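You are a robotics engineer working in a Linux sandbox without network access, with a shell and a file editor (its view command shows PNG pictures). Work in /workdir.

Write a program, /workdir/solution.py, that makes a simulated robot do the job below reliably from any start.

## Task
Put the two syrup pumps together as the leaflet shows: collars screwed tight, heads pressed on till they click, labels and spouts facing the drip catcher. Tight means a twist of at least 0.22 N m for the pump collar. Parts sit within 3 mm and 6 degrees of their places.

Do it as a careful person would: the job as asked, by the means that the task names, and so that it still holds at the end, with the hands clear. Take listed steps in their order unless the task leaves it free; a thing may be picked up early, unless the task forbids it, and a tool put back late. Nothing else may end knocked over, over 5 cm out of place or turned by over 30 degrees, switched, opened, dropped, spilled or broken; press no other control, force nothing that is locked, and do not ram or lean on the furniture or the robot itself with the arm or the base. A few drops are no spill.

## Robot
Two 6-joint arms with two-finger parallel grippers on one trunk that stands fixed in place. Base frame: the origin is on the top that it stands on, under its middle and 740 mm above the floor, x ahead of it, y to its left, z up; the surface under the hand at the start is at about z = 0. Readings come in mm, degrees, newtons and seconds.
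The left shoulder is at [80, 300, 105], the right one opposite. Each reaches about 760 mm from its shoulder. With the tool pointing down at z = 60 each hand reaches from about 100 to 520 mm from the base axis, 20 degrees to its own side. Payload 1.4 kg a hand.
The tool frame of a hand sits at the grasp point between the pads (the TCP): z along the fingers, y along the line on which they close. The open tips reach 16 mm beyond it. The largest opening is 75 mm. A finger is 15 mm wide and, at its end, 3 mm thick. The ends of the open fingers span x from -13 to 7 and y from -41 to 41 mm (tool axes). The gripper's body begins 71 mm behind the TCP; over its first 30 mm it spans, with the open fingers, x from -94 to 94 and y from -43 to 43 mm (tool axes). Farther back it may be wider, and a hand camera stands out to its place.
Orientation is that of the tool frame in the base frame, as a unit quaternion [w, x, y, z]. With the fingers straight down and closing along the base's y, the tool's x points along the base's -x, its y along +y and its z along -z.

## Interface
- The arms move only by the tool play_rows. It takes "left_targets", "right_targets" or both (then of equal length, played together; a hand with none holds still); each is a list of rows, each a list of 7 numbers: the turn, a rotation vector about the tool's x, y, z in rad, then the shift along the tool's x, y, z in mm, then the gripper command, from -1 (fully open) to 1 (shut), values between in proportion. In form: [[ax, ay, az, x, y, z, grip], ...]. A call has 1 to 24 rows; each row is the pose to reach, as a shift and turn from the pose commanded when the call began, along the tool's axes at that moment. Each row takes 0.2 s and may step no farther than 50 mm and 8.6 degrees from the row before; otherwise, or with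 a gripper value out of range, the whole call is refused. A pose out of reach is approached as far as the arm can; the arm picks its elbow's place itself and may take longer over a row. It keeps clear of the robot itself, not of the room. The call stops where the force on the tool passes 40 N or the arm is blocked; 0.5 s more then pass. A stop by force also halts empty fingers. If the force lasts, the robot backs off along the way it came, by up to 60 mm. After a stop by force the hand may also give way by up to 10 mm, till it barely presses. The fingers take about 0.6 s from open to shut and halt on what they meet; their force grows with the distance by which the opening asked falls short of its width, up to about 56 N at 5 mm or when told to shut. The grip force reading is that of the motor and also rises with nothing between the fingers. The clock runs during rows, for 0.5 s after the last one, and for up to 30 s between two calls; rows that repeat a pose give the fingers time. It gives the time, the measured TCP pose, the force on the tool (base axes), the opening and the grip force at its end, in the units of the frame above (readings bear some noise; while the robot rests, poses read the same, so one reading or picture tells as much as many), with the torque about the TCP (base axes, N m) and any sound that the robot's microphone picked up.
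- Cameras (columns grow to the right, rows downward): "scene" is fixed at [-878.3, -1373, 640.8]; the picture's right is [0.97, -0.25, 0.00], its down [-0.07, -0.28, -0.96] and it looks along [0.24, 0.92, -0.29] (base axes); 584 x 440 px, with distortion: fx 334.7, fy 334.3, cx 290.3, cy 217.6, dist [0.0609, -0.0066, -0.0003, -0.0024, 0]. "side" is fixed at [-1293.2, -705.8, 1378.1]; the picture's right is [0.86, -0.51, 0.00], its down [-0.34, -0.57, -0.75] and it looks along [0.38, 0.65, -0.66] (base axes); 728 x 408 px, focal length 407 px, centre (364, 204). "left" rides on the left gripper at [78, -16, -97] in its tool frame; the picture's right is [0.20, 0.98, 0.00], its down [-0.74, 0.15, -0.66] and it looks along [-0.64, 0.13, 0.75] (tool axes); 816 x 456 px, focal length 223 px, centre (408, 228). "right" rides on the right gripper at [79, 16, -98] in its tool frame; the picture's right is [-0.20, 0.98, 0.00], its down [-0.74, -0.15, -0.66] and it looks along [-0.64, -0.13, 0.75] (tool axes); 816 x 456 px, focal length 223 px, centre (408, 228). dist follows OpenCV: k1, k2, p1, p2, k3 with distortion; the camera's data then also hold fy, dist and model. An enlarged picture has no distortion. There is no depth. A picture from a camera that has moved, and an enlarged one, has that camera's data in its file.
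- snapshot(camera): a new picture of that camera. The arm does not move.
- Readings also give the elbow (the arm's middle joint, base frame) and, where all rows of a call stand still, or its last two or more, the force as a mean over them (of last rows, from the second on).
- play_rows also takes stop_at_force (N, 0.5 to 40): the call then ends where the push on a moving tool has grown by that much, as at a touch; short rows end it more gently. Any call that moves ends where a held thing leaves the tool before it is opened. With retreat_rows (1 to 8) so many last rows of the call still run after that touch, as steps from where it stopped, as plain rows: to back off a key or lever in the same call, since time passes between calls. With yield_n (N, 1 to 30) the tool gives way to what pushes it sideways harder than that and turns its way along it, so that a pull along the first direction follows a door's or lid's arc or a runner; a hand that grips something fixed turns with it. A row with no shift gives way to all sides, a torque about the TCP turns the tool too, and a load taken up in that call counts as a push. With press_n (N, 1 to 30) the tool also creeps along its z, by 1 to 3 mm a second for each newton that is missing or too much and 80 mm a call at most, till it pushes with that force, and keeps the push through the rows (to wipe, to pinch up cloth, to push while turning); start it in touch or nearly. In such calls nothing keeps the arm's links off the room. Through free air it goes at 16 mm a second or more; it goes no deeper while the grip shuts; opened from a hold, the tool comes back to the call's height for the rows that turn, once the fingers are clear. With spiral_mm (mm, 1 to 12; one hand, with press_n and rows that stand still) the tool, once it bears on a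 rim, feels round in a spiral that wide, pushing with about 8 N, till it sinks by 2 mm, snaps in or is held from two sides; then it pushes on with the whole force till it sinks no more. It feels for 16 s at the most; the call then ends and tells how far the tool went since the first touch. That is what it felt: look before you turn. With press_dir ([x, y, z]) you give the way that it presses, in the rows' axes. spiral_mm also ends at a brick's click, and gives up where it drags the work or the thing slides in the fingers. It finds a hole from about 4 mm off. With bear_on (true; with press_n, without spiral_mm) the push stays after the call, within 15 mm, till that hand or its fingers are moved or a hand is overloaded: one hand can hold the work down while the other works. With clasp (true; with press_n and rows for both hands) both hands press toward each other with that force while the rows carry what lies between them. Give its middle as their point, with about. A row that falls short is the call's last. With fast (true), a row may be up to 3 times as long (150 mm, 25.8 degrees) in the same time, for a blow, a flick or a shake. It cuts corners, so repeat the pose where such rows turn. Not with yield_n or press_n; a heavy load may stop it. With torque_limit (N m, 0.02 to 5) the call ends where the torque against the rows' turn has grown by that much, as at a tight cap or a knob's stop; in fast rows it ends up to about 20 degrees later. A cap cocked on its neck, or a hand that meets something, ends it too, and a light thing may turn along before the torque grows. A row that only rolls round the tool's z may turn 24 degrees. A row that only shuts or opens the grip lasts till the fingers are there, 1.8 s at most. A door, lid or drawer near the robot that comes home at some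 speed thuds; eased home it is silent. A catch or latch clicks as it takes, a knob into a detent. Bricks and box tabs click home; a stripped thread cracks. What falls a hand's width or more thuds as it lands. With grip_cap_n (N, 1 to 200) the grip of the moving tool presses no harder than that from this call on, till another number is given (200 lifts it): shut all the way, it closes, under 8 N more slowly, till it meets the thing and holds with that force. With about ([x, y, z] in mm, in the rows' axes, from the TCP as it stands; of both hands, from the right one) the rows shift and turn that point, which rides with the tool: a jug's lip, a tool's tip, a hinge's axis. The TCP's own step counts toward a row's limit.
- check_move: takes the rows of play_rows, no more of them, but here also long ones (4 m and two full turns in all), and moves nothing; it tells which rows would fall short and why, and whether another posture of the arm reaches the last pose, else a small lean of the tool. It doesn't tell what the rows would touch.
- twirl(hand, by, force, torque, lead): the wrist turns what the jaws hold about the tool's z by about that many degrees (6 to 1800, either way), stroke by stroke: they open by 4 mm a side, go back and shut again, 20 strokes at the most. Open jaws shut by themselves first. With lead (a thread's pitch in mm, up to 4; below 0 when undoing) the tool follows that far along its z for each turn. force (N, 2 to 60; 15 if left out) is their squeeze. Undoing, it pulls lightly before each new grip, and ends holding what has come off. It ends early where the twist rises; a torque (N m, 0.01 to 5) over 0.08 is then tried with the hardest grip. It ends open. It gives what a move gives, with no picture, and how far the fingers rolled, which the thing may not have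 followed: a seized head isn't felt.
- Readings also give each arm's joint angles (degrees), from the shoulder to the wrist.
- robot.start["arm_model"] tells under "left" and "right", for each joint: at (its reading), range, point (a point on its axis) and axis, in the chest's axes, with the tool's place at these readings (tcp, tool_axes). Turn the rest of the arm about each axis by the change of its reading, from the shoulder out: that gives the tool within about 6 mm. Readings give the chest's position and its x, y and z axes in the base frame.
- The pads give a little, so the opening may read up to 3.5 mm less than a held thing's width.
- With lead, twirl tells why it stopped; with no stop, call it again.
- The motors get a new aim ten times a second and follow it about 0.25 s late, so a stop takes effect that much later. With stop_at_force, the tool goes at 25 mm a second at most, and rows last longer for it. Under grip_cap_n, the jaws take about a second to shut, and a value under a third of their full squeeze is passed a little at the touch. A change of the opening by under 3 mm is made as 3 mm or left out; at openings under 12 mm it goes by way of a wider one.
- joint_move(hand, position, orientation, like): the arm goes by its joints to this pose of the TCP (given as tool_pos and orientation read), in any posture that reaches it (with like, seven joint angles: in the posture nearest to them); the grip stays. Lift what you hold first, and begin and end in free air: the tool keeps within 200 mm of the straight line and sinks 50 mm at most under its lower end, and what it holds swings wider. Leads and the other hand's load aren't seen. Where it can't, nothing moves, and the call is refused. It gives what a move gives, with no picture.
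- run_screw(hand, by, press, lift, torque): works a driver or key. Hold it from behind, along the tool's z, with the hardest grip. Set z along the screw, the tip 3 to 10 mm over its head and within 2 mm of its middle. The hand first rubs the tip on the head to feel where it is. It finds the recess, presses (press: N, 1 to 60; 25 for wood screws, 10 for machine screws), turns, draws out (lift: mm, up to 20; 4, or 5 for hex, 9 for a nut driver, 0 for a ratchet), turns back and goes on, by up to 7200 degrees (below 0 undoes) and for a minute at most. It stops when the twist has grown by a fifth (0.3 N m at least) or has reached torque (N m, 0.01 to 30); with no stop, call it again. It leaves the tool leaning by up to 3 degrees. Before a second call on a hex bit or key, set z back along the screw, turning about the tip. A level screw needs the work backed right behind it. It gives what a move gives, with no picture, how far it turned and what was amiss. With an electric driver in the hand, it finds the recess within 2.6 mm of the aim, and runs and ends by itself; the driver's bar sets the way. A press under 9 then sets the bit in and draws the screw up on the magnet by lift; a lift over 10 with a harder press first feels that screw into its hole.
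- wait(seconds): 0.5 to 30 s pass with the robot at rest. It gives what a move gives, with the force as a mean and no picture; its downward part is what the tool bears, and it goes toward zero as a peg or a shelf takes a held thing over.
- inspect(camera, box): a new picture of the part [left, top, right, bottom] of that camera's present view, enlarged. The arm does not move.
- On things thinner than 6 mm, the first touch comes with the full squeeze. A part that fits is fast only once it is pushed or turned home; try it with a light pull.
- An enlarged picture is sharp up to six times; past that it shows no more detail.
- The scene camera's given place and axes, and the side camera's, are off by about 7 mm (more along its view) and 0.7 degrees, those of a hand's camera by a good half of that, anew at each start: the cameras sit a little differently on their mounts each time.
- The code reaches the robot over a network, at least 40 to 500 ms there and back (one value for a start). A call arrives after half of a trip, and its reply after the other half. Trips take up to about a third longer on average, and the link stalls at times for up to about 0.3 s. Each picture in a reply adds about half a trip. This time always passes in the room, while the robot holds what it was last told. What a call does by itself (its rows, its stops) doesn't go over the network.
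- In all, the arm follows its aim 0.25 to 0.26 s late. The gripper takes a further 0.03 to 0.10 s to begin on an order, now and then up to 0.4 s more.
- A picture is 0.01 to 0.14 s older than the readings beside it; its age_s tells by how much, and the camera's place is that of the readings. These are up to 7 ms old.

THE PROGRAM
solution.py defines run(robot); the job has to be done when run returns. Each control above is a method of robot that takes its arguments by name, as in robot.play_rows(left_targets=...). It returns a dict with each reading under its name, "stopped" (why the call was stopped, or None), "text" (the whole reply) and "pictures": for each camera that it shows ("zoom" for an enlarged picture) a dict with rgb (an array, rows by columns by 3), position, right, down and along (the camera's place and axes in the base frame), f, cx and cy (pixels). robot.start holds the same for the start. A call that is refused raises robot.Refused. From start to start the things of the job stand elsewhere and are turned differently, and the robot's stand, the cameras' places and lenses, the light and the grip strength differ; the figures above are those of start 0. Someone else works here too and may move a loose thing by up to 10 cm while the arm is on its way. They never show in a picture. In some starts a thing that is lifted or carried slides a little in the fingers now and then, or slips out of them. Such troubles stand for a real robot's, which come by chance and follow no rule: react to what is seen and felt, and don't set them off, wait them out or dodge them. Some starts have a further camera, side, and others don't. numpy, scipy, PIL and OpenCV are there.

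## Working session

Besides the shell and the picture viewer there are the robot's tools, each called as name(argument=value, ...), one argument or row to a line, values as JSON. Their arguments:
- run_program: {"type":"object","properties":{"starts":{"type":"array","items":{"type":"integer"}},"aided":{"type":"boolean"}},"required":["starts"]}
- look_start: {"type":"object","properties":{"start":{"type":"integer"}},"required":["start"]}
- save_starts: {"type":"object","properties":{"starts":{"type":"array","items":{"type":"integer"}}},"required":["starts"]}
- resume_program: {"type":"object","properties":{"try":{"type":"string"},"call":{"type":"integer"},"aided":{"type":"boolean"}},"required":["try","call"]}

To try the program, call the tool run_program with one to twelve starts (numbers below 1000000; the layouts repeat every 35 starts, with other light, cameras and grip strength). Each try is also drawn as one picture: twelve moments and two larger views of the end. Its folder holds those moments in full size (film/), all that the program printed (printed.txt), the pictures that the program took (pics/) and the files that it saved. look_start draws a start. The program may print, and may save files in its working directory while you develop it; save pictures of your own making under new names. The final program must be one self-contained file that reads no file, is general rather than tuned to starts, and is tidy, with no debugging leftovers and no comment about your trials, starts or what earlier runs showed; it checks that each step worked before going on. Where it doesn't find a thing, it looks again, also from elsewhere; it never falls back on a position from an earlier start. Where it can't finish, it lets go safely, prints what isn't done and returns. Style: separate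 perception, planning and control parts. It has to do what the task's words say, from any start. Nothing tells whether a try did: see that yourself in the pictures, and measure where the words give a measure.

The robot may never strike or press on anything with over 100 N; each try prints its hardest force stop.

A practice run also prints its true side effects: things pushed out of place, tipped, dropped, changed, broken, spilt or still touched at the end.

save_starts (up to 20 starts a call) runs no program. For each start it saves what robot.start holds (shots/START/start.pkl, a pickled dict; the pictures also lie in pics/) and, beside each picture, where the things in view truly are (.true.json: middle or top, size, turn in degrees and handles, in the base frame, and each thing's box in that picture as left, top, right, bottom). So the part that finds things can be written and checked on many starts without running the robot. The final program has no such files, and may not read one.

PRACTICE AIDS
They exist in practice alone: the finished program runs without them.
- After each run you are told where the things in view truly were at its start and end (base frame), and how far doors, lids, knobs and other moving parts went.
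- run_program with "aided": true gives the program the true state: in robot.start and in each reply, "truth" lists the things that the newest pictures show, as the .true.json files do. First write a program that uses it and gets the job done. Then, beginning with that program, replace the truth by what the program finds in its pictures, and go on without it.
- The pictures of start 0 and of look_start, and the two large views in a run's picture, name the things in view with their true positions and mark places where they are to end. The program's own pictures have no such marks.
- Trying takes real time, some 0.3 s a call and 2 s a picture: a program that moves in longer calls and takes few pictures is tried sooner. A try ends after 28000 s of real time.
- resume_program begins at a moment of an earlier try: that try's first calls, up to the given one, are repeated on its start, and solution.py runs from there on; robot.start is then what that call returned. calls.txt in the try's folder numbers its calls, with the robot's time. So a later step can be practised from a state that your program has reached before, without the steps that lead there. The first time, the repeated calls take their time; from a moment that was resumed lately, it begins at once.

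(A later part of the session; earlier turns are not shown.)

```bash
cd /workdir && cat src/a_geometry.py src/g_paths.py
```

```text
"""Assembles the two syrup pumps of the leaflet with a two-armed robot.

Parts of this file:
  geometry     poses, arm kinematics and the shapes of the parts
  perception   self-calibration, finding the parts, measuring their poses
  planning     clearance checks, paths, grasps and ways to bring a part to its place
  control      arm motions and the skills that pick, fit, screw and press
  job          the steps of the leaflet in their order, each one checked

Lengths are in mm, angles in degrees, forces in N. A pose is a 4 x 4 matrix in the base frame.
"""
import itertools
from contextlib import suppress
from dataclasses import dataclass, field, replace
from functools import cached_property, lru_cache

import cv2
import numpy as np
from scipy import ndimage
from scipy.sparse.csgraph import dijkstra
from scipy.spatial.transform import Rotation

# ======================================================================================
# Geometry: poses and kinematics
# ======================================================================================

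HANDS = ("left", "right")
SIDE = {"left": 1, "right": -1}
OTHER = {"left": "right", "right": "left"}
UP = np.array([0.0, 0.0, 1.0])
TOOL_DOWN = np.diag([-1.0, 1.0, -1.0])
JOINT_LOW = np.array([-148.0, -88.0, 2.0, -88.0, 2.0, -118.0])
JOINT_HIGH = np.array([173.0, 118.0, 175.0, 88.0, 178.0, 118.0])
SHOULDER_OFFSET, UPPER_ARM, FOREARM, WRIST_DROP = 20.0, 264.0, (245.0, 60.0), 74.0
WRIST_TO_TCP = np.array([-44.0, 0.0, -166.3])
JOINT_STIFFNESS = np.array([1.4, 1.4, 1.4, 0.175, 0.175, 0.175])
FULL_OPENING = 75.0


def turn(axis, degrees):
    """Rotation matrices about the x (0), y (1) or z (2) axis."""
    angle = np.radians(np.asarray(degrees, float))
    i, j = (axis + 1) % 3, (axis + 2) % 3
    rotation = np.zeros(angle.shape + (3, 3))
    rotation[..., axis, axis] = 1.0
    rotation[..., i, i] = rotation[..., j, j] = np.cos(angle)
    rotation[..., j, i] = np.sin(angle)
    rotation[..., i, j] = -np.sin(angle)
    return rotation


def pose(rotation=np.eye(3), position=(0.0, 0.0, 0.0)):
    rotation, position = np.asarray(rotation, float), np.asarray(position, float)
    result = np.zeros(np.broadcast_shapes(rotation.shape[:-2], position.shape[:-1]) + (4, 4))
    result[..., :3, :3], result[..., :3, 3], result[..., 3, 3] = rotation, position, 1.0
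    return result


def shift(x=0.0, y=0.0, z=0.0):
    return pose(position=(x, y, z))


def upright(x, y, z=0.0, yaw=0.0):
    return pose(turn(2, yaw), (x, y, z))


def inverse(frame):
    back = np.swapaxes(frame[..., :3, :3], -1, -2)
    return pose(back, -np.einsum("...ij,...j->...i", back, frame[..., :3, 3]))


def apply(frame, points):
    """Points given in a frame, expressed in that frame's parent."""
    return np.asarray(points, float) @ frame[:3, :3].T + frame[:3, 3]


def moved(frame, offset):
    """The frame shifted along the base axes."""
    return pose(frame[..., :3, :3], frame[..., :3, 3] + np.asarray(offset, float))


def spun(frame, centre, degrees):
    """The frame turned about the vertical through a point."""
    return shift(*centre) @ pose(turn(2, degrees)) @ shift(*-np.asarray(centre)) @ frame


def small_motion(vector):
    """The pose given by a rotation vector in degrees and a shift."""
    return pose(Rotation.from_rotvec(vector[..., :3], degrees=True).as_matrix(), vector[..., 3:])


def rotation_vector(rotation):
    return Rotation.from_matrix(rotation).as_rotvec(degrees=True)


def difference(a, b):
    """Turn and shift from pose b to pose a, along the base axes."""
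    return np.concatenate([rotation_vector(a[..., :3, :3] @ np.swapaxes(b[..., :3, :3], -1, -2)),
                           a[..., :3, 3] - b[..., :3, 3]], -1)


def blend(a, b, share):
    """Poses on the straight way from a to b."""
    step = np.multiply.outer(share, difference(b, a))
    return pose(small_motion(step)[..., :3, :3] @ a[:3, :3], a[:3, 3] + step[..., 3:])


def norm(vectors):
    return np.linalg.norm(vectors, axis=-1)


def unit(vectors):
    return vectors / np.maximum(norm(vectors), 1e-12)[..., None]


def wrap(degrees, period=360.0):
    return (degrees + period / 2) % period - period / 2


def yaw_of(frame):
    return float(np.degrees(np.arctan2(frame[1, 0], frame[0, 0])))


def lean_of(frame):
    """Angle between the frame's z and the vertical."""
    return float(np.degrees(np.arccos(np.clip(frame[2, 2], -1.0, 1.0))))


def plumb(frame):
    """The frame with its z made vertical."""
    return upright(*frame[:3, 3], yaw_of(frame))


def arm_base(hand):
    return np.array([60.0, 300.0 * SIDE[hand], 105.0])


def arm_frames(hand, joints):
    """For joint angles (..., 6): a point on each joint's axis, the axes, and the tool pose."""
    q, side = np.moveaxis(np.asarray(joints, float), -1, 0), SIDE[hand]
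    swing = turn(2, -side * q[0])
    upper = swing @ turn(1, q[1])
    fore = upper @ turn(1, q[2] - 90)
    wrist = fore @ turn(1, q[3] - 90)
    palm = wrist @ turn(0, side * (q[4] - 90))
    tool = palm @ turn(2, side * q[5])
    shoulder = arm_base(hand) + swing[..., 0] * SHOULDER_OFFSET
    elbow = shoulder + upper[..., 2] * UPPER_ARM
    bend = elbow + fore[..., 0] * FOREARM[0] + fore[..., 2] * FOREARM[1]
    centre = bend - wrist[..., 2] * WRIST_DROP
    points = np.stack([shoulder - swing[..., 0] * SHOULDER_OFFSET, shoulder, elbow, bend, centre, centre], -2)
    axes = np.stack([-side * swing[..., 2], swing[..., 1], swing[..., 1], swing[..., 1],
                     side * wrist[..., 0], side * palm[..., 2]], -2)
    return points, axes, pose(tool @ TOOL_DOWN, centre + tool @ WRIST_TO_TCP)


def tool_pose(hand, joints):
    return arm_frames(hand, joints)[2]


def joint_angles(hand, tool):
    """Joint angles (..., 6) that give the tool poses; NaN where the arm is too short."""
    side, rotation = SIDE[hand], tool[..., :3, :3] @ TOOL_DOWN
    centre = tool[..., :3, 3] - rotation @ WRIST_TO_TCP - arm_base(hand)
    swing = np.degrees(np.arctan2(centre[..., 1], centre[..., 0]))
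    local = turn(2, -swing) @ rotation
    pitch = np.arctan2(local[..., 0, 2], local[..., 2, 2])
    sideways = np.degrees(np.arcsin(np.clip(-local[..., 1, 2], -1.0, 1.0)))
    roll = np.degrees(np.arctan2(local[..., 1, 0], local[..., 1, 1]))
    out = np.hypot(centre[..., 0], centre[..., 1]) - SHOULDER_OFFSET + WRIST_DROP * np.sin(pitch)
    high = centre[..., 2] + WRIST_DROP * np.cos(pitch)
    forearm = np.hypot(*FOREARM)
    cosine = (out ** 2 + high ** 2 - UPPER_ARM ** 2 - forearm ** 2) / (2 * UPPER_ARM * forearm)
    fold = np.arccos(np.where(np.abs(cosine) <= 1, cosine, np.nan))
    shoulder = np.degrees(np.arctan2(out, high)
                          - np.arctan2(forearm * np.sin(fold), UPPER_ARM + forearm * np.cos(fold)))
    elbow = np.degrees(fold + np.arctan2(FOREARM[1], FOREARM[0]))
    return np.stack([-side * swing, shoulder, elbow, np.degrees(pitch) + 180 - shoulder - elbow,
                     90 + side * sideways, side * roll], -1)


def joint_margin(joints):
    """Degrees left to the nearest end of a joint's range; negative when out of reach."""
    return np.nan_to_num(np.minimum(joints - JOINT_LOW, JOINT_HIGH - joints).min(-1), nan=-99.0)


def levers(hand, joints, point):
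    """The matrix that turns a force and a torque (N m) at a point of the tool into joint torques."""
    points, axes, tool = arm_frames(hand, joints)
    return np.hstack([np.cross(axes, apply(tool, point) - points) / 1000, axes])


def gravity_torques(hand, joints):
    """Torque (N m) that the arm's own weight puts on each joint."""
    points, axes, tool = arm_frames(hand, joints)
    centres = [(points[..., k, :] + points[..., k + 1, :]) / 2 for k in (1, 2, 3, 4)]
    centres.append(points[..., 5, :] + tool[..., :3, :3] @ (15.0, 0.0, 60.0))
    torques = np.zeros(np.shape(joints))
    for link, (centre, mass) in enumerate(zip(centres, (1.2, 1.0, 0.45, 0.35, 0.7)), start=1):
        moment = np.cross(centre[..., None, :] - points, -UP * mass * 9.81e-3)
        torques += (moment * axes).sum(-1) * (np.arange(6) <= link)
    return torques
# ======================================================================================
# Planning: clearance and paths
# ======================================================================================

CRUISE_HEIGHT, PATH_MARGIN = 155.0, 18.0
JOINT_WEIGHTS = np.array([1.0, 1.0, 1.0, 0.6, 0.5, 0.4])


@lru_cache(maxsize=None)
def hand_points(opening):
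    """Points that cover the hand, in the tool frame, and the room to leave around each."""
    fingers = np.vstack([apply(body.pose, FINGER.solids[0].surface(9.0)) for body in finger_bodies(np.eye(4), opening)])
    tips = np.vstack([apply(body.pose, FINGER.solids[0].surface(4.0)) for body in finger_bodies(np.eye(4), opening)])
    points = np.vstack([tips[tips[:, 2] > -2], fingers[fingers[:, 2] <= -2], PALM.surface[::4], HAND_CAMERA.surface[::6]])
    return points, np.clip(-points[:, 2] / 20 - 1, 0, 5)


@dataclass
class Space:
    """Where one arm may move, with its jaws at some opening and perhaps a load (posed in the tool frame)."""
    model: ArmModel
    obstacles: list
    opening: float
    load: Body = None
    floor: float = 0.0
    keep_level: bool = False

    def postures(self, tools):
        """Joint readings for the tool poses; NaN where the arm can't take them with some reserve."""
        joints = self.model.motor_angles(tools)
        return np.where((joint_margin(joints) > 1.5)[..., None] & (joints[..., 2:3] > 24), joints, np.nan)

    def _parts(self, joints):
        """The hand with its load, and the links, each as points per posture and the room they need."""
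        points, room = hand_points(round(self.opening))
        if self.load:
            carried = apply(self.load.pose, self.load.shape.surface[::3])
            points, room = np.vstack([points, carried]), np.concatenate([room, np.zeros(len(carried))])
        tools, pivots = self.model.tool(joints), arm_frames(self.model.hand, joints)[0]
        links = [(pivots[:, k] + (pivots[:, k + 1] - pivots[:, k]) * share, LINK_RADII[k - 1])
                 for k, shares in ((1, (0.6, 0.8, 1.0)), (2, (0.2, 0.4, 0.6, 0.8)), (3, (0, 0.5, 1))) for share in shares]
        return [(points @ tools[:, :3, :3].transpose(0, 2, 1) + tools[:, None, :3, 3], room),
                (np.stack([link[0] for link in links], 1), np.array([link[1] for link in links]))]

    def _own_clearance(self, joints, points):
        """How far the hand and its load keep from their own upper arm, and the wrist from the arm's first axis."""
        foot, shoulder, elbow, _, wrist, _ = np.moveaxis(arm_frames(self.model.hand, joints)[0][:, :, None], 1, 0)
        offsets, way = points[:, ::3] - shoulder, unit(elbow - shoulder)
        along = np.clip((offsets * way).sum(-1, keepdims=True), 0, UPPER_ARM)
        return np.minimum(norm(offsets - along * way).min(1) - LINK_RADII[0] - 12,
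                          ((wrist - foot) * unit(shoulder - foot)).sum((1, 2)) - 40)

    def survey(self, joints, enough=25.0):
        """For postures (N, 6): the least distance to anything, up to enough, and the lowest height."""
        parts = self._parts(joints)
        lowest = np.min([(points[..., 2] - room).min(1) for points, room in parts], 0)
        least = np.minimum(np.minimum(lowest - self.floor, enough), self._own_clearance(joints, parts[0][0]))
        for points, room in parts:
            low, high = points.min(1) - room.max() - enough, points.max(1) + room.max() + enough
            for body in self.obstacles:
                body_low, body_high = body.bounds
                rows = np.flatnonzero(((low < body_high) & (high > body_low)).all(1))
                reach = (room + enough)[:, None]
                row, column = np.nonzero(((points[rows] > body_low - reach) & (points[rows] < body_high + reach)).all(-1))
                if len(row):
                    np.minimum.at(least, rows[row], body.distance(points[rows[row], column]) - room[column])
        return least, lowest

    def clearance(self, joints, enough=25.0):
        """Least distance to anything for postures of any batch shape; -99 where there is no posture."""
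        valid = np.isfinite(joints).all(-1)
        least = np.full(valid.shape, -99.0)
        if valid.any():
            least[valid] = self.survey(joints[valid], enough)[0]
        return least

    def _levelled(self, joints, level_tool):
        """The postures changed so that the load is as upright as at the given tool pose."""
        tools = self.model.tool(joints)
        leaning = tools[:, :3, :3] @ level_tool[2, :3]
        righting = Rotation.from_rotvec(unit(np.cross(leaning, UP)) * np.arccos(np.clip(leaning[:, 2:], -1, 1)))
        return self.model.motor_angles(pose(righting.as_matrix() @ tools[:, :3, :3], tools[:, :3, 3]))

    def _leg(self, start, end):
        """Postures on the direct way between two."""
        path = np.linspace(start, end, int(np.abs((end - start) * JOINT_WEIGHTS).max() / 2.2) + 3)
        if self.keep_level:
            path[1:-1] = self._levelled(path[1:-1], self.model.tool(start))
        return path

    def _stops(self, start, goal, count):
        """Postures to pass through: straight up and back from both ends, and scattered above the way between."""
        share = np.clip(RANDOM.uniform(-0.2, 1.2, (count, 1)), 0, 1)
        stops = start + (goal - start) * share + RANDOM.normal(size=(count, 6)) * RANDOM.uniform(0, 30, (count, 1))
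        stops[:, 1] -= RANDOM.uniform(0, 45, count)
        if self.keep_level:
            stops = self._levelled(stops, self.model.tool(start))
        exits = [moved(tool @ shift(z=-back * way), (0, 0, up * way)) for tool in self.model.tool(np.array([start, goal]))
                 for back, up in ((0, 1), (0.6, 0.6), (1, 0)) for way in (30, 70, 120, 180)]
        stops = np.vstack([self.model.motor_angles(np.array(exits)), stops])
        return stops[(joint_margin(stops) > 3) & (stops[:, 2] > 20)]

    def _rule(self, ends, margin, height):
        """A test for postures that keep the margin and the height, as far as the way's two ends allow."""
        places, (end_least, end_lowest) = self.model.tool(ends)[:, :3, 3], self.survey(ends)

        def allowed(joints):
            least, lowest = self.survey(joints)
            gone = norm(self.model.tool(joints)[:, None, :3, 3] - places)
            return ((least >= np.minimum((end_least - 1.5 + 0.12 * gone).min(1), margin))
                    & (lowest >= np.minimum((end_lowest - 30 + 0.6 * gone).min(1), height)))
        return allowed

    def _search(self, stops, allowed):
        """A short path of allowed legs from the first stop to the second, or None."""
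        @lru_cache(maxsize=None)
        def passable(first, second):
            leg = self._leg(stops[first], stops[second])
            return joint_margin(leg[1:-1]).min() > 0.5 and np.abs(np.diff(leg, axis=0)).max() < 12 and allowed(leg).all()

        lengths = norm((stops[:, None] - stops) * JOINT_WEIGHTS)
        lengths += lengths ** 2 / 40 + 2
        for _ in range(60):
            onward, chain = dijkstra(lengths, indices=1, return_predecessors=True)[1], [0]
            while chain[-1] > 1 or len(chain) == 1:
                chain.append(onward[chain[-1]])
            if chain[-1] < 0:
                return None
            blocked = [leg for leg in zip(chain, chain[1:]) if not passable(*leg)]
            for first, second in blocked:
                lengths[first, second] = lengths[second, first] = 0
            if not blocked:
                path = [stops[0]]
                while len(chain) > 1:
                    skip = next(k for k in range(len(chain) - 1, 0, -1) if passable(chain[0], chain[k]))
                    path, chain = [*path, *self._leg(stops[chain[0]], stops[chain[skip]])[1:]], chain[skip:]
        return None

    def route(self, start, goal):
        """Postures that lead clear of everything from start to goal, or None."""
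        ends = np.array([start, goal])
        for margin, height, count in ((PATH_MARGIN, CRUISE_HEIGHT, 120), (PATH_MARGIN, 60.0, 300), (8.0, 0.0, 900)):
            allowed, stops = self._rule(ends, margin, height), self._stops(start, goal, count)
            path = self._search(ends, allowed)
            if path is None:
                path = self._search(np.vstack([ends, stops[allowed(stops)]]), allowed)
            if path is not None:
                return path
        return None
```

```bash
cd /workdir && cat src/h_grasps.py exp6.py
```

```text
# ======================================================================================
# Planning: grasps, ways to a part's place, and places to look from
# ======================================================================================

PAD = np.array([-3.0, 0.0, 8.0])
SPARE_OPENING, APPROACH, LIFT, REGRASP_COST = 16.0, 55.0, 25.0, 3.0
ALL_ROUND, ALL_TILTS = range(0, 360, 15), range(-180, 180, 10)


@dataclass(frozen=True)
class Hold:
    """A place on a part where the pads may close, in the part's frame.

    The pads' middle is at least at height, and the fingertips reach down to lowest at most. The hand
    comes from any of the turns about the part's z, tilted from that axis by any of the tilts.
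    """
    width: float
    height: float
    lowest: float
    turns: tuple = ALL_ROUND
    tilts: tuple = ALL_TILTS
    offsets: tuple = (0,)
    cost: float = 0.0
    for_fitting: bool = True


JAR_HOLDS = [Hold(56, 98, 0, (0, 90, 180, 270), range(-30, 100, 10)),
             Hold(32.2, 0, 121, tilts=range(-30, 100, 10), cost=1.2)]
HOLDS = {
    "catcher": [Hold(53.2, 8, 3.5, (0, 180), range(-30, 50, 10), (-40, -20, 0, 20, 40))],
    "brown jar": JAR_HOLDS,
    "honey jar": JAR_HOLDS,
    "barrel": [Hold(32.4, 119.5, 0, tilts=range(-180, 180, 5)), Hold(22, 72, 0, cost=1.0, for_fitting=False)],
    "spring": [Hold(14, 0, 14, offsets=(0, -4, -8))],
    "plunger": [Hold(8, 0, 50, offsets=(0, -4, -8))],
    "collar": [Hold(42, 16, 10)],
    "head": [Hold(28, 20, 11, range(0, 360, 10))],
}


@dataclass(frozen=True, eq=False)
class Grasp:
    """A tool pose in a part's frame. Grasps of one family differ only by the part's symmetry."""
    pose: np.ndarray
    hold: Hold
    family: int
    cost: float


def grasp_pose(height, azimuth, tilt, offset=0.0):
    """The tool pose that puts the pads' middle on a point of a part's x-z plane."""
    return pose(turn(2, azimuth)) @ shift(offset, 0, height) @ pose(turn(1, -np.asarray(tilt)) @ TOOL_DOWN) @ shift(*-PAD)


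def tip_depth(tilt):
    """How far the fingertips reach below the pads' middle."""
    return 10 * abs(np.sin(np.radians(tilt))) + 8 * np.cos(np.radians(tilt))


def symmetry(kind):
    """The turn about its z after which a part serves alike; 0 if any turn will do."""
    return 360 if kind in JARS else LOOKS[kind].period


def alike_grasps(kind, grasp):
    return [replace(grasp, pose=pose(turn(2, angle)) @ grasp.pose) for angle in np.arange(0, 360, symmetry(kind) or 7.5)]


@lru_cache(maxsize=None)
def grasps_of(kind):
    """All grasps of a kind in which the hand touches the part with its pads alone."""
    period, families, grasps = symmetry(kind), {}, []
    for hold in HOLDS[kind]:
        shut, room = hand_points(round(hold.width + 1))
        wide = hand_points(round(hold.width + SPARE_OPENING))[0]
        points = np.vstack([shut] + [wide - (0, 0, back) for back in (0, 12, 24)])
        for azimuth, tilt, offset in itertools.product(hold.turns, hold.tilts, hold.offsets):
            frame = grasp_pose(max(hold.height, hold.lowest + tip_depth(tilt)), azimuth, tilt, offset)
            if (SHAPES[kind].distance(apply(frame, points)) - np.tile(room, 4) * (points[:, 2] < -70)).min() > -0.3:
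                family = families.setdefault((hold, tilt, offset, period and azimuth % period), len(families))
                grasps.append(Grasp(frame, hold, family, hold.cost + abs(offset) / 60))
    return grasps


@dataclass
class Place:
    """Where a part is to rest.

    It is brought down from rise above that and let go at drop above it, by jaws that open by spare.
    """
    pose: np.ndarray
    drop: float = 0.0
    rise: float = LIFT
    final: bool = False
    spare: float = SPARE_OPENING


@dataclass
class Move:
    """One carrying of a part: with which hand and grasp, and to which place."""
    hand: str
    grasp: Grasp
    place: Place


def posture_cost(hand, joints):
    """How unwelcome postures are: near a joint's end, stretched, in the wrist's dead point or loose at the shoulder."""
    slack = 1 - ramp(np.abs(gravity_torques(hand, np.nan_to_num(joints))[..., 1]), 0.6, 1.5)
    return (3 * (1 - ramp(joint_margin(joints), 2, 14)) ** 2 + 2 * (1 - ramp(joints[..., 2], 24, 50)) ** 2
            + 3 * ramp(np.abs(joints[..., 4] - 90), 50, 88) ** 2 + 0.5 * slack)


def crowding_cost(space, joints):
    """How unwelcome postures (N, stations, 6) are for their nearness to things and to the table."""
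    least, lowest = (values.reshape(joints.shape[:2]).min(1) for values in space.survey(joints.reshape(-1, 6), 12.0))
    cost = 4 * (1 - ramp(least, 0, 12)) ** 2 + 2 * (1 - ramp(lowest, 1, 4)) ** 2
    return np.where((least > 0.8) & (lowest > 1.0), cost, np.inf)


def station_costs(space, stations):
    """How unwelcome sequences (N, stations) of tool poses are; infinite where one can't be followed."""
    joints, costs = space.postures(stations), np.full(len(stations), np.inf)
    smooth = np.abs(joints - joints[:, :1]).max((1, 2)) < 50
    if smooth.any():
        costs[smooth] = posture_cost(space.model.hand, joints[smooth]).max(1) + crowding_cost(space, joints[smooth])
    return costs


def hidden_from(eyes, point, occluders):
    """Which eyes can't see a point."""
    probes = point + (eyes[:, None] - point) * np.linspace(0.1, 1, 24)[:, None]
    near = [other for other in occluders if norm(other.middle - point) < other.shape.radius + 300]
    return np.any([np.zeros(len(eyes), bool)] + [other.distance(probes).min(1) < 1 for other in near], 0)


class Planner:
    """Chooses how to bring one thing to its place, by way of free spots on the table if need be."""

    def __init__(self, scene, models, thing, grasps=None):
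        self.scene, self.models, self.thing = scene, models, thing
        self.grasps, self.obstacles = grasps or grasps_of(thing.kind), scene.obstacles(thing)
        self.frames = np.array([grasp.pose for grasp in self.grasps])
        self.families = np.array([grasp.family for grasp in self.grasps])
        self.widths = np.array([grasp.hold.width for grasp in self.grasps])

    def costs(self, place, hand):
        """For each grasp: the cost of gripping, or letting go of, the thing at a place."""
        tools = moved(place.pose @ self.frames, (0, 0, place.drop))
        stations = np.stack([tools, tools @ shift(z=-APPROACH / 2), tools @ shift(z=-APPROACH),
                             moved(tools, (0, 0, place.rise - place.drop))], 1)
        usable = (np.abs(tools[:, 2, 1]) < 0.27) & (tools[:, 2, 2] < 0.3) & (joint_margin(joint_angles(hand, tools)) > -3)
        usable &= [grasp.hold.for_fitting or not place.final for grasp in self.grasps]
        costs = np.full(len(tools), np.inf)
        for width in np.unique(self.widths[usable]):
            space = Space(self.models[hand], self.obstacles, width + place.spare, floor=-99.0)
            index = np.flatnonzero(usable & (self.widths == width))
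            costs[index] = station_costs(space, stations[index])
        index = np.flatnonzero(np.isfinite(costs))
        if not place.final:
            eyes = (stations[index, 2] @ CAMERA_MOUNT[hand])[:, :3, 3]
            occluders = [other for other in self.scene.others(self.thing) if other.kind != "drainer"]
            costs[index] += 2.0 * hidden_from(eyes, apply(place.pose, self.thing.shape.middle), occluders)
        return costs + 3 * np.abs(tools[:, 2, 1]) + 0.4 * (1 + tools[:, 2, 2])

    def _options(self, place):
        """For each hand and family: the least cost at a place, and the grasp that has it."""
        least = np.full((2, self.families.max() + 1), np.inf)
        which = np.zeros(least.shape, int)
        for row, hand in enumerate(HANDS):
            costs = self.costs(place, hand) + [grasp.cost / 2 for grasp in self.grasps]
            for index in np.argsort(-costs):
                least[row, self.families[index]], which[row, self.families[index]] = costs[index], index
        return least, which

    def free_spots(self, turning):
        """Resting places for the thing with room around them, in no order."""
        kind, (low, high) = self.thing.kind, self.scene.extent
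        for _ in range(3000):
            tilt = RANDOM.choice(LOOKS[kind].tilts) if turning else LOOKS[kind].tilts[0]
            body = Body(self.thing.shape, resting(kind, tilt, *RANDOM.uniform(low, high), RANDOM.uniform(0, 360)))
            points = apply(body.pose, body.shape.surface[::4])
            if all(other.distance(points).min() > 24 for other in self.obstacles
                   if norm(other.middle - body.middle) < other.shape.radius + body.shape.radius + 24):
                yield Place(body.pose)

    def best_tool(self, place, hand):
        """Of the planner's grasps, the tool pose that suits a place best, or None."""
        costs = self.costs(place, hand)
        return place.pose @ self.frames[np.argmin(costs)] if np.isfinite(costs).any() else None

    def _move(self, start, end, place):
        total = start[0] + end[0]
        row, family = np.unravel_index(np.argmin(total), total.shape)
        taken, left = self.grasps[start[1][row, family]], self.grasps[end[1][row, family]]
        return total.min(), Move(HANDS[row], taken, replace(place, pose=place.pose @ left.pose @ inverse(taken.pose)))

    def next_move(self, goal, shunned=None):
        """The first move of the cheapest way to the goal, or None. A shunned move's like is avoided."""
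        start, end = self._options(Place(self.thing.pose)), self._options(goal)
        if shunned:
            start[0][HANDS.index(shunned.hand), shunned.grasp.family] += REGRASP_COST
        best, stops = self._move(start, end, goal), []
        if not (np.isfinite(start[0]).any() and np.isfinite(end[0]).any()):
            return None
        overturned = self.thing.kind != "barrel" and lean_of(self.thing.pose) > 30
        for count, spot in enumerate(self.free_spots(overturned)):
            if best[0] < start[0].min() + end[0].min() + REGRASP_COST + count / 12 or count > 150:
                break
            options = self._options(spot)
            (before, move), after = self._move(start, options, spot), (options[0] + end[0]).min()
            ways = [(before + after + REGRASP_COST, move)]
            for other_before, other_move, other_options, other_after in stops:
                between = (options[0] + other_options[0]).min() + 2 * REGRASP_COST
                ways += [(before + between + other_after, move), (other_before + between + after, other_move)]
            best = min([best] + ways, key=lambda way: way[0])
            stops.append((before, move, options, after))
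        return best[1] if np.isfinite(best[0]) else None


def longest_stroke(models, obstacles, collar, hands):
    """For turning a collar clockwise: the hand, its first grasp and the angle that it can sweep from there."""
    hold, azimuths, options = HOLDS["collar"][0], np.arange(0, 360, 6), []
    for hand, tilt in itertools.product(hands, range(-20, 80, 10)):
        grasps = grasp_pose(max(hold.height, hold.lowest + tip_depth(tilt)), azimuths, tilt)
        tools = collar.pose @ grasps
        space = Space(models[hand], obstacles, hold.width + SPARE_OPENING)
        costs = station_costs(space, np.stack([tools, tools @ shift(z=-APPROACH)], 1))
        joints = space.postures(tools)
        for first in np.flatnonzero(np.isfinite(costs)):
            for count in range(3, 24):
                swept = (first - np.arange(count + 1)) % len(azimuths)
                if not np.abs(np.diff(joints[swept], axis=0)).max() < 20:
                    break
                options.append((costs[swept].max() + 40 / count, hand, grasps[first], 6.0 * count))
    best = min(options, key=lambda option: option[0], default=(np.inf,))
    return best[1:] if np.isfinite(best[0]) else None


def best_shove(models, obstacles, start, length):
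    """For pushing along the y of a frame with the shut fingertips: the hand and its first tool pose."""
    tools = np.array([start @ grasp_pose(tip_depth(tilt), azimuth, tilt)
                      for azimuth in range(0, 360, 180) for tilt in range(-30, 70, 10)])
    stations = np.stack([tools, tools @ shift(z=-APPROACH), moved(tools, (0, 0, LIFT)),
                         moved(tools, start[:3, 1] * length)], 1)
    costs = np.array([station_costs(Space(models[hand], obstacles, 0.0), stations) for hand in HANDS])
    row, index = np.unravel_index(np.argmin(costs + 0.4 * (1 + tools[:, 2, 2])), costs.shape)
    return (HANDS[row], tools[index]) if np.isfinite(costs[row, index]) else None


def viewpoints(space, start, point, occluders, facing=None, distance=200.0, elevations=(20, 70)):
    """Postures from which the camera shows a point, the most convenient first.

    facing is a level direction from the point toward the camera, if that matters.
    """
    count, hand = 1500, space.model.hand
    azimuth = RANDOM.uniform(0, 360, count) if facing is None else (
        np.degrees(np.arctan2(facing[1], facing[0])) + RANDOM.uniform(-60, 60, count))
    sight = (turn(2, azimuth) @ turn(1, -90 - RANDOM.uniform(*elevations, count)) @ turn(2, RANDOM.uniform(0, 360, count)))
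    off_middle = turn(1, RANDOM.uniform(-25, 25, count)) @ turn(0, -RANDOM.uniform(14, 26, count))
    cameras = pose(sight @ off_middle, point - sight[..., 2] * distance * RANDOM.uniform(0.85, 1.3, (count, 1)))
    joints = space.postures(cameras @ inverse(space.model.mount()))
    keep = np.flatnonzero(np.isfinite(joints).all(1))
    keep = keep[~hidden_from(cameras[keep, :3, 3], point, occluders)]
    keep = keep[space.clearance(joints[keep]) > 20]
    costs = posture_cost(hand, joints[keep]) + np.abs(joints[keep] - start).max(1) / 80
    if facing is not None:
        costs += 4 * (1 + unit(sight[keep, :2, 2]) @ facing[:2])
    return [(costs[k], joints[keep[k]]) for k in np.argsort(costs)[:6]]
FITTINGS={'brown jar':Fitting(40,0,0,5),'honey jar':Fitting(40,0,0,5),'barrel':Fitting(134,21,16,5,60),'spring':Fitting(149,137,81,5,spare=10),'plunger':Fitting(149,111,111,12),
 'collar':Fitting(186,122,122,14,27),'head':Fitting(186,170,170,11)}
def put(rig,kind,k):
    S=rig.scene;stand=S.of('stand')[0];F=FITTINGS[kind];sock=shift((-SOCKET_X,SOCKET_X)[k],SOCKET_Y,STAND_FLOOR);jar=S.of(JARS[k])[0]
    base=lambda:plumb(stand.pose@sock) if kind in JARS else upright(*jar.pose[:3,3],yaw_of(stand.pose))
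    near=lambda kd:min(S.of(kd),key=lambda t:norm((t.pose-jar.pose)[:2,3])+1000*(not t.fitted))
    def locate(arm):
        if kind in JARS: rig.measure(arm,stand,2,2);return base()
        rig.measure(arm,jar,2,2);ax=apply(jar.pose,(0,0,134));f=upright(*(ax-(0,0,134)))
        for kd in {'barrel':(),'spring':('barrel',),'plunger':('barrel',),'collar':('barrel','plunger'),'head':('collar','plunger')}[kind]:
            t=near(kd);t.pose=upright(*f[:2,3],f[2,3]+t.z);rig.measure(arm,t,0.7,1.0 if kd=='barrel' else 3,0.7);top=apply(t.pose,(0,0,t.shape.high[2]));note('top of %s %s'%(kd,top-f[:3,3]));t.z=t.pose[2,3]-f[2,3];xy=top[:2]
        return f if kind=='barrel' else upright(*xy,f[2,3])
    g0=base()@shift(z=F.rest);thing=min([t for t in S.of(kind) if not t.fitted],key=lambda t:norm(t.middle-g0[:3,3]))
    arm,goal=bring(rig,thing,Place(g0,F.release-F.rest,F.entry+14-F.rest,True,F.spare))
    seat=insert(rig,arm,goal,locate,F);rig.view(arm)
    if kind=='head': note('click %s'%press_home(arm,apply(arm.load,(0,0,10))));rig.view(arm)
    z=thing.pose[2,3]-seat[2,3];let_go(arm,F.spare);thing.z=F.rest if kind not in('collar','head','plunger') else z;thing.pose=seat@shift(z=thing.z);thing.fitted=True;rig.view(arm)
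    if kind=='spring': S.things.remove(thing);return
    rig.measure(arm,thing,1.5,3,1.5);note('rests %s %s'%(kind,difference(thing.pose,seat)));thing.z=thing.pose[2,3]-seat[2,3]
    return thing
def catcher(rig):
    S=rig.scene;stand=S.of('stand')[0];c=S.of('catcher')[0];off=shift(0,TRAY_Y-19,TRAY_RIM)
    arm,goal=bring(rig,c,Place(plumb(stand.pose@off),0,25,True,9));spin=inverse(plumb(stand.pose@off))@goal
    for z in(20,10):
        rig.measure_held(arm);rig.measure(arm,stand);goal=plumb(stand.pose@off)@spin;arm.settle(moved(goal,(0,0,z))@inverse(arm.load))
    arm.lower(moved(goal,(0,0,-3))@inverse(arm.load),3.5,5);let_go(arm,9);c.pose=goal@shift(z=-2)
    arm=shove(rig,c,stand,shift(0,TRAY_Y-19-27-14,TRAY_RIM+3),30)
    c.pose=stand.pose@shift(0,TRAY_Y,STAND_FLOOR);rig.measure(arm,stand,1,1);rig.measure(arm,c,2,2,2);note('catcher %s'%difference(inverse(stand.pose)@c.pose,shift()));c.fitted=True
def collar(rig,k):
    t=put(rig,'collar',k);checkpoint(rig,'collaron%d'%k);arm=screw(rig,t,HANDS);z=t.pose[2,3];rig.measure(arm,t,1,3,1);t.z=t.pose[2,3]-rig.scene.of(JARS[k])[0].pose[2,3];note('tight at %.1f'%t.z)
def survey(rig):
    V=rig.survey();note('missing %s'%rig.scene.missing())
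    for jar in rig.scene.of(*JARS): rig.read_label(jar,V)
STEPS=[('survey',survey),('catcher',catcher)]+[(JARS[k][:5],lambda r,k=k:put(r,JARS[k],k)) for k in(0,1)]+[(f'{kd}{k}',lambda r,k=k,kd=kd:collar(r,k) if kd=='collar' else put(r,kd,k)) for kd in('barrel','spring','plunger','collar','head') for k in(0,1)]
def run(robot):
    st=_pk.loads(_b64.b64decode(STATE)) if 'STATE' in globals() else None
    R=Logged(robot,st['n'] if st else 0);rig=Rig(R);names=[n for n,_ in STEPS];first=0
    if st: restore(rig,st);first=names.index(st['name'])+1
    try:
        for name,f in STEPS[first:]: f(rig);checkpoint(rig,name)
    except Exception as e:
        note(_tb.format_exc());print(name,repr(e)[:200])
    finally: R.save()
```

```bash
cd /workdir && cat src/k_arm.py src/l_rig.py
```

```text
# ======================================================================================
# Control: moving an arm and taking pictures
# ======================================================================================


class Setback(Exception):
    """A step didn't go as planned; the text says how."""


class Mislaid(Setback):
    """A thing isn't where it was taken to be."""

    def __init__(self, thing, text):
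        super().__init__(text)
        self.thing = thing


class Arm:
    """One arm: its latest readings, what it holds, and motions given as true poses of the tool.

    aim is the pose last commanded. The joints are soft, so fine motions command them a little
    beyond their goal (lead), and how far they stay behind their aim tells how hard they press.
    """

    def __init__(self, robot, model):
        self.robot, self.model, self.hand = robot, model, model.hand
        self.grip, self.play, self.joints, self.lead = -1.0, 0.0, None, np.zeros(6)
        self.held, self.load, self.hold, self.heard = None, None, None, ""
        self._read(robot.start)
        self.aim = self.reading

    def _read(self, reply, passed=()):
        w, x, y, z = reply[f"{self.hand}_orientation"]
        self.reading = pose(Rotation.from_quat([x, y, z, w]).as_matrix(), reply[f"{self.hand}_tool_pos"])
        before, self.joints = self.joints, joint_angles(self.hand, self.reading)
        if not np.isfinite(self.joints).all():
            self.joints = np.delete(reply[f"{self.hand}_joint angles"], 2)
        if before is not None:
            for swing in np.diff([before[0], *passed, self.joints[0]]):
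                self.play = float(np.clip(self.play - swing / 0.12, -1, 1))
        self.opening = reply[f"{self.hand}_opening"]
        self.heard += " ".join(sound for sound in ("click", "crack") if sound in reply["text"].lower())
        if self.held:
            self.held.pose = self.tool @ self.load

    @property
    def tool(self):
        return self.model.tool(self.joints, self.play)

    def bodies(self):
        return arm_bodies(self.hand, self.joints, self.tool, self.opening)

    def strain(self, point=PAD):
        """The force and the torque (N m) that the tool exerts at one of its points, the joints' friction included."""
        lag = np.nan_to_num(joint_angles(self.hand, self.aim) - self.joints)
        return np.linalg.lstsq(levers(self.hand, self.joints, point), JOINT_STIFFNESS * lag, rcond=None)[0]

    def _play(self, readings, **options):
        """Plays one call through tool poses as the motors read them."""
        steps = inverse(self.aim) @ readings
        rows = np.column_stack([np.radians(rotation_vector(steps[:, :3, :3])), steps[:, :3, 3],
                                np.full(len(steps), self.grip)])
        reply = self.robot.play_rows(**{f"{self.hand}_targets": rows.tolist()}, **options)
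        swings = joint_angles(self.hand, readings)[:, 0]
        self._read(reply, [] if reply["stopped"] else swings[np.abs(swings - swings[-1]) > 0.5])
        short = "out of reach" in reply["text"] and norm(difference(readings[-1], self.reading) * (3, 3, 3, 1, 1, 1)) > 6
        self.aim = self.reading if reply["stopped"] or short else readings[-1]
        if self.held and (self.opening < self.hold.width - 6 or "left the tool" in (reply["stopped"] or "")):
            thing, self.held = self.held, None
            raise Mislaid(thing, f"the {thing.kind} slipped out of the fingers")
        if reply["stopped"] or short:
            raise Setback(f"the {self.hand} arm was held up: {reply['stopped'] or 'a pose was out of reach'}")

    def _trace(self, path, step, rest=1):
        """Commands the postures of a path, in rows of at most step mm, and rests for some rows."""
        poses = np.concatenate([self.aim[None], tool_pose(self.hand, np.asarray(path))])
        gaps = difference(poses[1:], poses[:-1])
        effort = np.maximum(norm(gaps[:, :3]) / min(step / 2, 7.8), norm(gaps[:, 3:]) / step) + 1e-6
        effort = np.concatenate([[0], np.cumsum(effort)])
        marks = np.linspace(0, effort[-1], int(effort[-1]) + 2)[1:]
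        index = np.clip(np.searchsorted(effort, marks) - 1, 0, len(gaps) - 1)
        rows = [blend(poses[k], poses[k + 1], (mark - effort[k]) / (effort[k + 1] - effort[k]))
                for k, mark in zip(index, marks)]
        for part in np.array_split(np.array(rows + rows[-1:] * rest), (len(rows) + rest - 1) // 24 + 1):
            self._play(part)

    def follow(self, path, step=36.0):
        """Travels through free air along a path of postures."""
        self.lead = np.zeros(6)
        self._trace(path[1:], step, rest=2)

    def _postures(self, tools):
        path = self.model.motor_angles(tools, self.play)
        if joint_margin(path).min() < -0.5:
            raise Setback(f"the {self.hand} arm can't reach the pose")
        return path

    def through(self, tools, step=12.0, force=(0.0, 0.0, 0.0), point=PAD):
        """Moves through poses, and leans on the joints so that they exert a force at a point of the tool."""
        leaning = levers(self.hand, self.joints, point)[:, :3] @ force / JOINT_STIFFNESS
        self._trace(self._postures(tools) + self.lead + leaning, step, rest=2)

    def line(self, tool, step=12.0):
        self.through(blend(self.tool, tool, np.linspace(0, 1, 7)[1:]), step)

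    def steer(self, tool, gain=0.7):
        """Adds to the lead what the tool falls short of a pose."""
        self.lead = np.clip(self.lead + gain * (self._postures(tool) - self._postures(self.tool)), -2.5, 2.5)

    def level_with(self, tool):
        """A pose moved to the tool's present height."""
        return moved(tool, (0, 0, self.tool[2, 3] - tool[2, 3]))

    def miss(self, tool, point=PAD):
        """How far a point of the tool, and what is near it, is from where a pose would put it."""
        error = difference(tool @ shift(*point), self.tool @ shift(*point))
        return np.hypot(norm(error[3:]), np.radians(norm(error[:3])) * 30)

    def settle(self, tool, tolerance=1.0, point=PAD):
        """Brings the tool, in free air, as near to a pose as the joints' friction allows."""
        if self.miss(tool) > 3:
            self.line(tool)
        for _ in range(5):
            if self.miss(tool, point) < tolerance:
                break
            self.steer(tool)
            self.through(tool[None])

    def lower(self, tool, push=5.0, steered=np.inf, step=3.0):
        """Lowers the tool to a pose below it, or till it presses with push; returns the height still to go.

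        It is steered sideways as long as it is higher than steered above that pose.
        """
        asked = self.tool[2, 3] - tool[2, 3]
        while True:
            left = self.tool[2, 3] - tool[2, 3]
            note('  lower left %.1f asked %.1f side %s strain %s' % (left, asked, (self.tool - tool)[:2, 3], self.strain()))
            if left < 0.4 or -self.strain()[2] > push or left - asked > 10 + 3 * push:
                return left
            if left > steered:
                self.steer(self.level_with(tool))
            asked -= min(step, max(left, 1.5))
            self.through(moved(tool, (0, 0, asked))[None], step=8.0)

    def wiggle(self, radius=4.0):
        """Circles and rocks the tool a little, while it goes on pressing."""
        angles = np.linspace(0, 4 * np.pi, 17)[1:]
        sizes = radius * np.sin(angles / 4)[:, None] ** 0.5
        offsets = np.column_stack([0 * angles, 0 * angles, 0.4 * np.sin(1.5 * angles), np.cos(angles), np.sin(angles), 0 * angles])
        aims = np.array([displaced(self.aim, self.aim[:3, 3], offset) for offset in offsets * np.nan_to_num(sizes)])
        self._play(np.concatenate([aims, [self.aim] * 2]))

    def relax(self):
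        """Takes back whatever the arm presses with."""
        self.lead = np.zeros(6)
        self._trace(self.joints[None], 8.0)

    def open(self, opening):
        self.grip, self.held = max(1 - 2 * opening / FULL_OPENING, -1.0), None
        self._play(self.aim[None])

    def shut(self, force):
        self.grip = 1.0
        self._play(self.aim[None], grip_cap_n=force)

    def view(self, box=None):
        """A picture of the hand camera: the whole of it, or a box enlarged."""
        if box is None:
            picture = self.robot.snapshot(camera=self.hand)["pictures"][self.hand]
        else:
            picture = self.robot.inspect(camera=self.hand, box=[int(side) for side in box])["pictures"]["zoom"]
        axes = np.column_stack([picture["right"], picture["down"], picture["along"]])
        camera = pose(Rotation.from_matrix(axes).as_matrix(), picture["position"])
        joints = joint_angles(self.hand, camera @ inverse(CAMERA_MOUNT[self.hand]))
        return View(self.hand, np.ascontiguousarray(picture["rgb"], np.uint8), picture["f"],
                    np.array([picture["cx"], picture["cy"]]) - 0.5, joints, self.play, self.opening,
                    self.model.camera(joints, self.play), self.model.mount())
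# ======================================================================================
# Control: both arms among the things
# ======================================================================================

SURVEY_POSTURES = np.array([[20, -25, 127, 35, 37, 86], [16, -9, 110, 59, 50, 110], [-6, 23, 29, 79, 112, 111],
                            [-81, 3, 98, 76, 48, 109], [-54, -20, 87, 77, 101, -101], [3, -11, 109, 79, 133, -101],
                            [53, -2, 94, 75, 134, -96], [19, -11, 112, 73, 135, -102]], float)
PARKED = np.array([-50.0, -28.0, 75.0, 55.0, 90.0, 0.0])
UNSEEN = Body(Shape([box((420, 900), span(900), (0, 285))]), shift())
FAIR_SUPPORT, GOOD_SUPPORT = 0.42, 0.6


class Rig:
    """The two arms and the scene: travelling clear of things, and measuring where things are."""

    def __init__(self, robot):
        self.calibration, self.scene = Calibration(), Scene()
        self.models = self.calibration.models
        self.arms = {hand: Arm(robot, self.models[hand]) for hand in HANDS}

    def space(self, arm):
        obstacles = self.scene.obstacles(arm.held) + self.arms[OTHER[arm.hand]].bodies()
        if not self.scene.things:
            return Space(arm.model, obstacles + [UNSEEN], arm.opening, floor=CRUISE_HEIGHT)
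        if arm.held is None:
            return Space(arm.model, obstacles, arm.opening)
        return Space(arm.model, obstacles, arm.opening, Body(arm.held.shape, arm.load), keep_level=arm.held.kind in JARS)

    def travel(self, arm, joints):
        path = self.space(arm).route(arm.joints, joints) if np.isfinite(joints).all() else None
        if path is None:
            raise Setback(f"there is no clear way for the {arm.hand} arm")
        arm.follow(path)

    def travel_to(self, arm, tool):
        self.travel(arm, arm.model.motor_angles(tool))

    def park(self, arm):
        if np.abs(arm.joints - PARKED).max() > 5:
            self.travel(arm, PARKED)

    def free_arm(self, hand):
        """The arm of a hand, once the other one is out of its way."""
        self.park(self.arms[OTHER[hand]])
        return self.arms[hand]

    def view(self, arm, box=None):
        view = arm.view(box)
        view.robot = ROBOT_BASE + link_bodies(arm.hand, arm.joints) + self.arms[OTHER[arm.hand]].bodies()
        return view

    def close_up(self, arm, bodies, pad=8.0):
        """An enlarged picture of the bodies, as far as the camera has them in view."""
        points = np.vstack([apply(body.pose, body.shape.surface) for body in bodies])
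        local = apply(inverse(arm.tool @ arm.model.mount()), points)
        depth = np.maximum(local[:, 2:], 20.0)
        pixels, room = local[:, :2] / depth * WIDE_FOCAL + WIDE_SIZE / 2, pad / depth * WIDE_FOCAL
        low, high = (np.clip(side, 0, WIDE_SIZE) for side in ((pixels - room).min(0), (pixels + room).max(0)))
        size = WIDE_SIZE * max(((high - low) / WIDE_SIZE).max(), 1 / 6)
        corner = np.clip((low + high - size) / 2, 0, WIDE_SIZE - size)
        return self.view(arm, np.round([*corner, *corner + size]))

    def look_at(self, point, occluders, **wishes):
        """Brings a hand's camera to where it shows a point; returns that arm, or None."""
        options = [(cost + (np.abs(arm.joints - PARKED).max() < 5) / 2, arm.hand, joints) for arm in self.arms.values()
                   for cost, joints in viewpoints(self.space(arm), arm.joints, point, occluders, **wishes)]
        for _, hand, joints in sorted(options, key=lambda option: option[0])[:4]:
            with suppress(Setback):
                self.travel(self.free_arm(hand), joints)
                return self.arms[hand]
        return None

    def sweep(self):
        """Wide views of the whole table, from both hands."""
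        views = []
        for arm in self.arms.values():
            for posture in SURVEY_POSTURES:
                if not self.scene.things or self.space(arm).clearance(posture[None])[0] > PATH_MARGIN:
                    with suppress(Setback):
                        self.travel(arm, posture)
                        views.append(self.view(arm))
            self.park(arm)
        return views

    def survey(self):
        """Looks over the table with both hands, calibrates the arms by it and finds the things."""
        for hand, arm in self.arms.items():
            arm.line(pose(turn(1, -25) @ TOOL_DOWN, (340, 300 * SIDE[hand], 235)), 30.0)
        views, kinds = self.sweep(), list(LOOKS)
        for view in views:
            self.calibration.add(view)
        miss = self.calibration.solve()
        self.scene.take_stock(kinds[:3], views)
        self.scene.take_stock(kinds[3:6], views)
        levels = [self.scene.table_level([view for view in views if view.hand == hand]) for hand in HANDS]
        note('calibration %.2f levels %s' % (miss, levels))
        for hand, level in zip(HANDS, levels):
            self.calibration.lower(hand, level)
        for thing in self.scene.things:
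            thing.pose = moved(thing.pose, (0, 0, -thing.pose[2, 3]))
        self.scene.take_stock(kinds[1:], views)
        self.scene.map_the_rest(views)
        return views

    def fit(self, arm, thing, spread=3.0, height=2.0, lean=None, views=None):
        """The best fit of a resting thing to a close-up, near where it is taken to be."""
        views = views or [self.close_up(arm, [thing], 6 + 2 * spread)]
        lean = lean or (2.0 if thing.kind in ("barrel", "plunger") else 0.4)
        fits = []
        for looseness in (1, 2.5):
            motions = loose_freedom(thing, spread * looseness, height * looseness ** 0.5, lean * looseness)
            fits.append(fit_pose(thing, motions, views, self.scene.others(thing)))
            note('measure', thing, fits[-1], views, self.scene.others(thing))
            if fits[0].support > GOOD_SUPPORT:
                break
        return max(fits, key=lambda fit: fit.support + 0.03 * (fit is fits[0]))

    def measure(self, arm, thing, *wishes, **named):
        """Measures anew where a resting thing is; tells whether the pictures bear that out."""
        fit = self.fit(arm, thing, *wishes, **named)
        shown = fit.support > FAIR_SUPPORT and fit.seen > 20
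        if shown:
            self.scene.move(thing, fit.pose)
        return shown

    def measure_held(self, arm):
        """Measures how the held thing sits between the fingers; tells whether the picture bears that out."""
        thing, fits = arm.held, []
        views = [self.close_up(arm, [thing], 12.0)]
        for looseness in (1.0, 4.0):
            motions = freedom([1.0, 2.5 * looseness, 1.0], [1.2 * looseness, 0.6, 1.2 * looseness], arm.tool[:3, :3])
            fits.append(fit_pose(thing, motions, views, self.scene.others(thing), apply(arm.tool, PAD)))
            note('held', thing, fits[-1], views, self.scene.others(thing), arm.tool)
            if fits[0].support > GOOD_SUPPORT:
                break
        fit = max(fits, key=lambda fit: fit.support + 0.03 * (fit is fits[0]))
        if fit.support > FAIR_SUPPORT:
            thing.pose, arm.load = fit.pose, inverse(arm.tool) @ fit.pose
        return fit.support > FAIR_SUPPORT

    def read_label(self, jar, views):
        """Turns a jar's frame so that its label is on the -y side, with further looks where the views leave doubt."""
        views = list(views)
        for _ in range(4):
            votes = label_votes(jar, views, self.scene.others(jar))
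            side, margin = label_side(votes)
            note('label %s %d %.2f %s' % (jar.kind, side, margin, votes.T.ravel()))
            if margin > 0.3 and votes[side, 1] > 0.3:
                break
            for wanted in np.argsort(votes[:, 0] - 2 * votes[:, 1]):
                frame = jar.pose @ pose(turn(2, 90 * wanted))
                arm = self.look_at(apply(frame, LABEL[:4].mean(0)), self.scene.things, facing=-frame[:3, 1],
                                   elevations=(10, 55))
                if arm:
                    views.append(self.view(arm))
                    break
        jar.pose = jar.pose @ pose(turn(2, 90 * label_side(label_votes(jar, views, self.scene.others(jar)))[0]))
```

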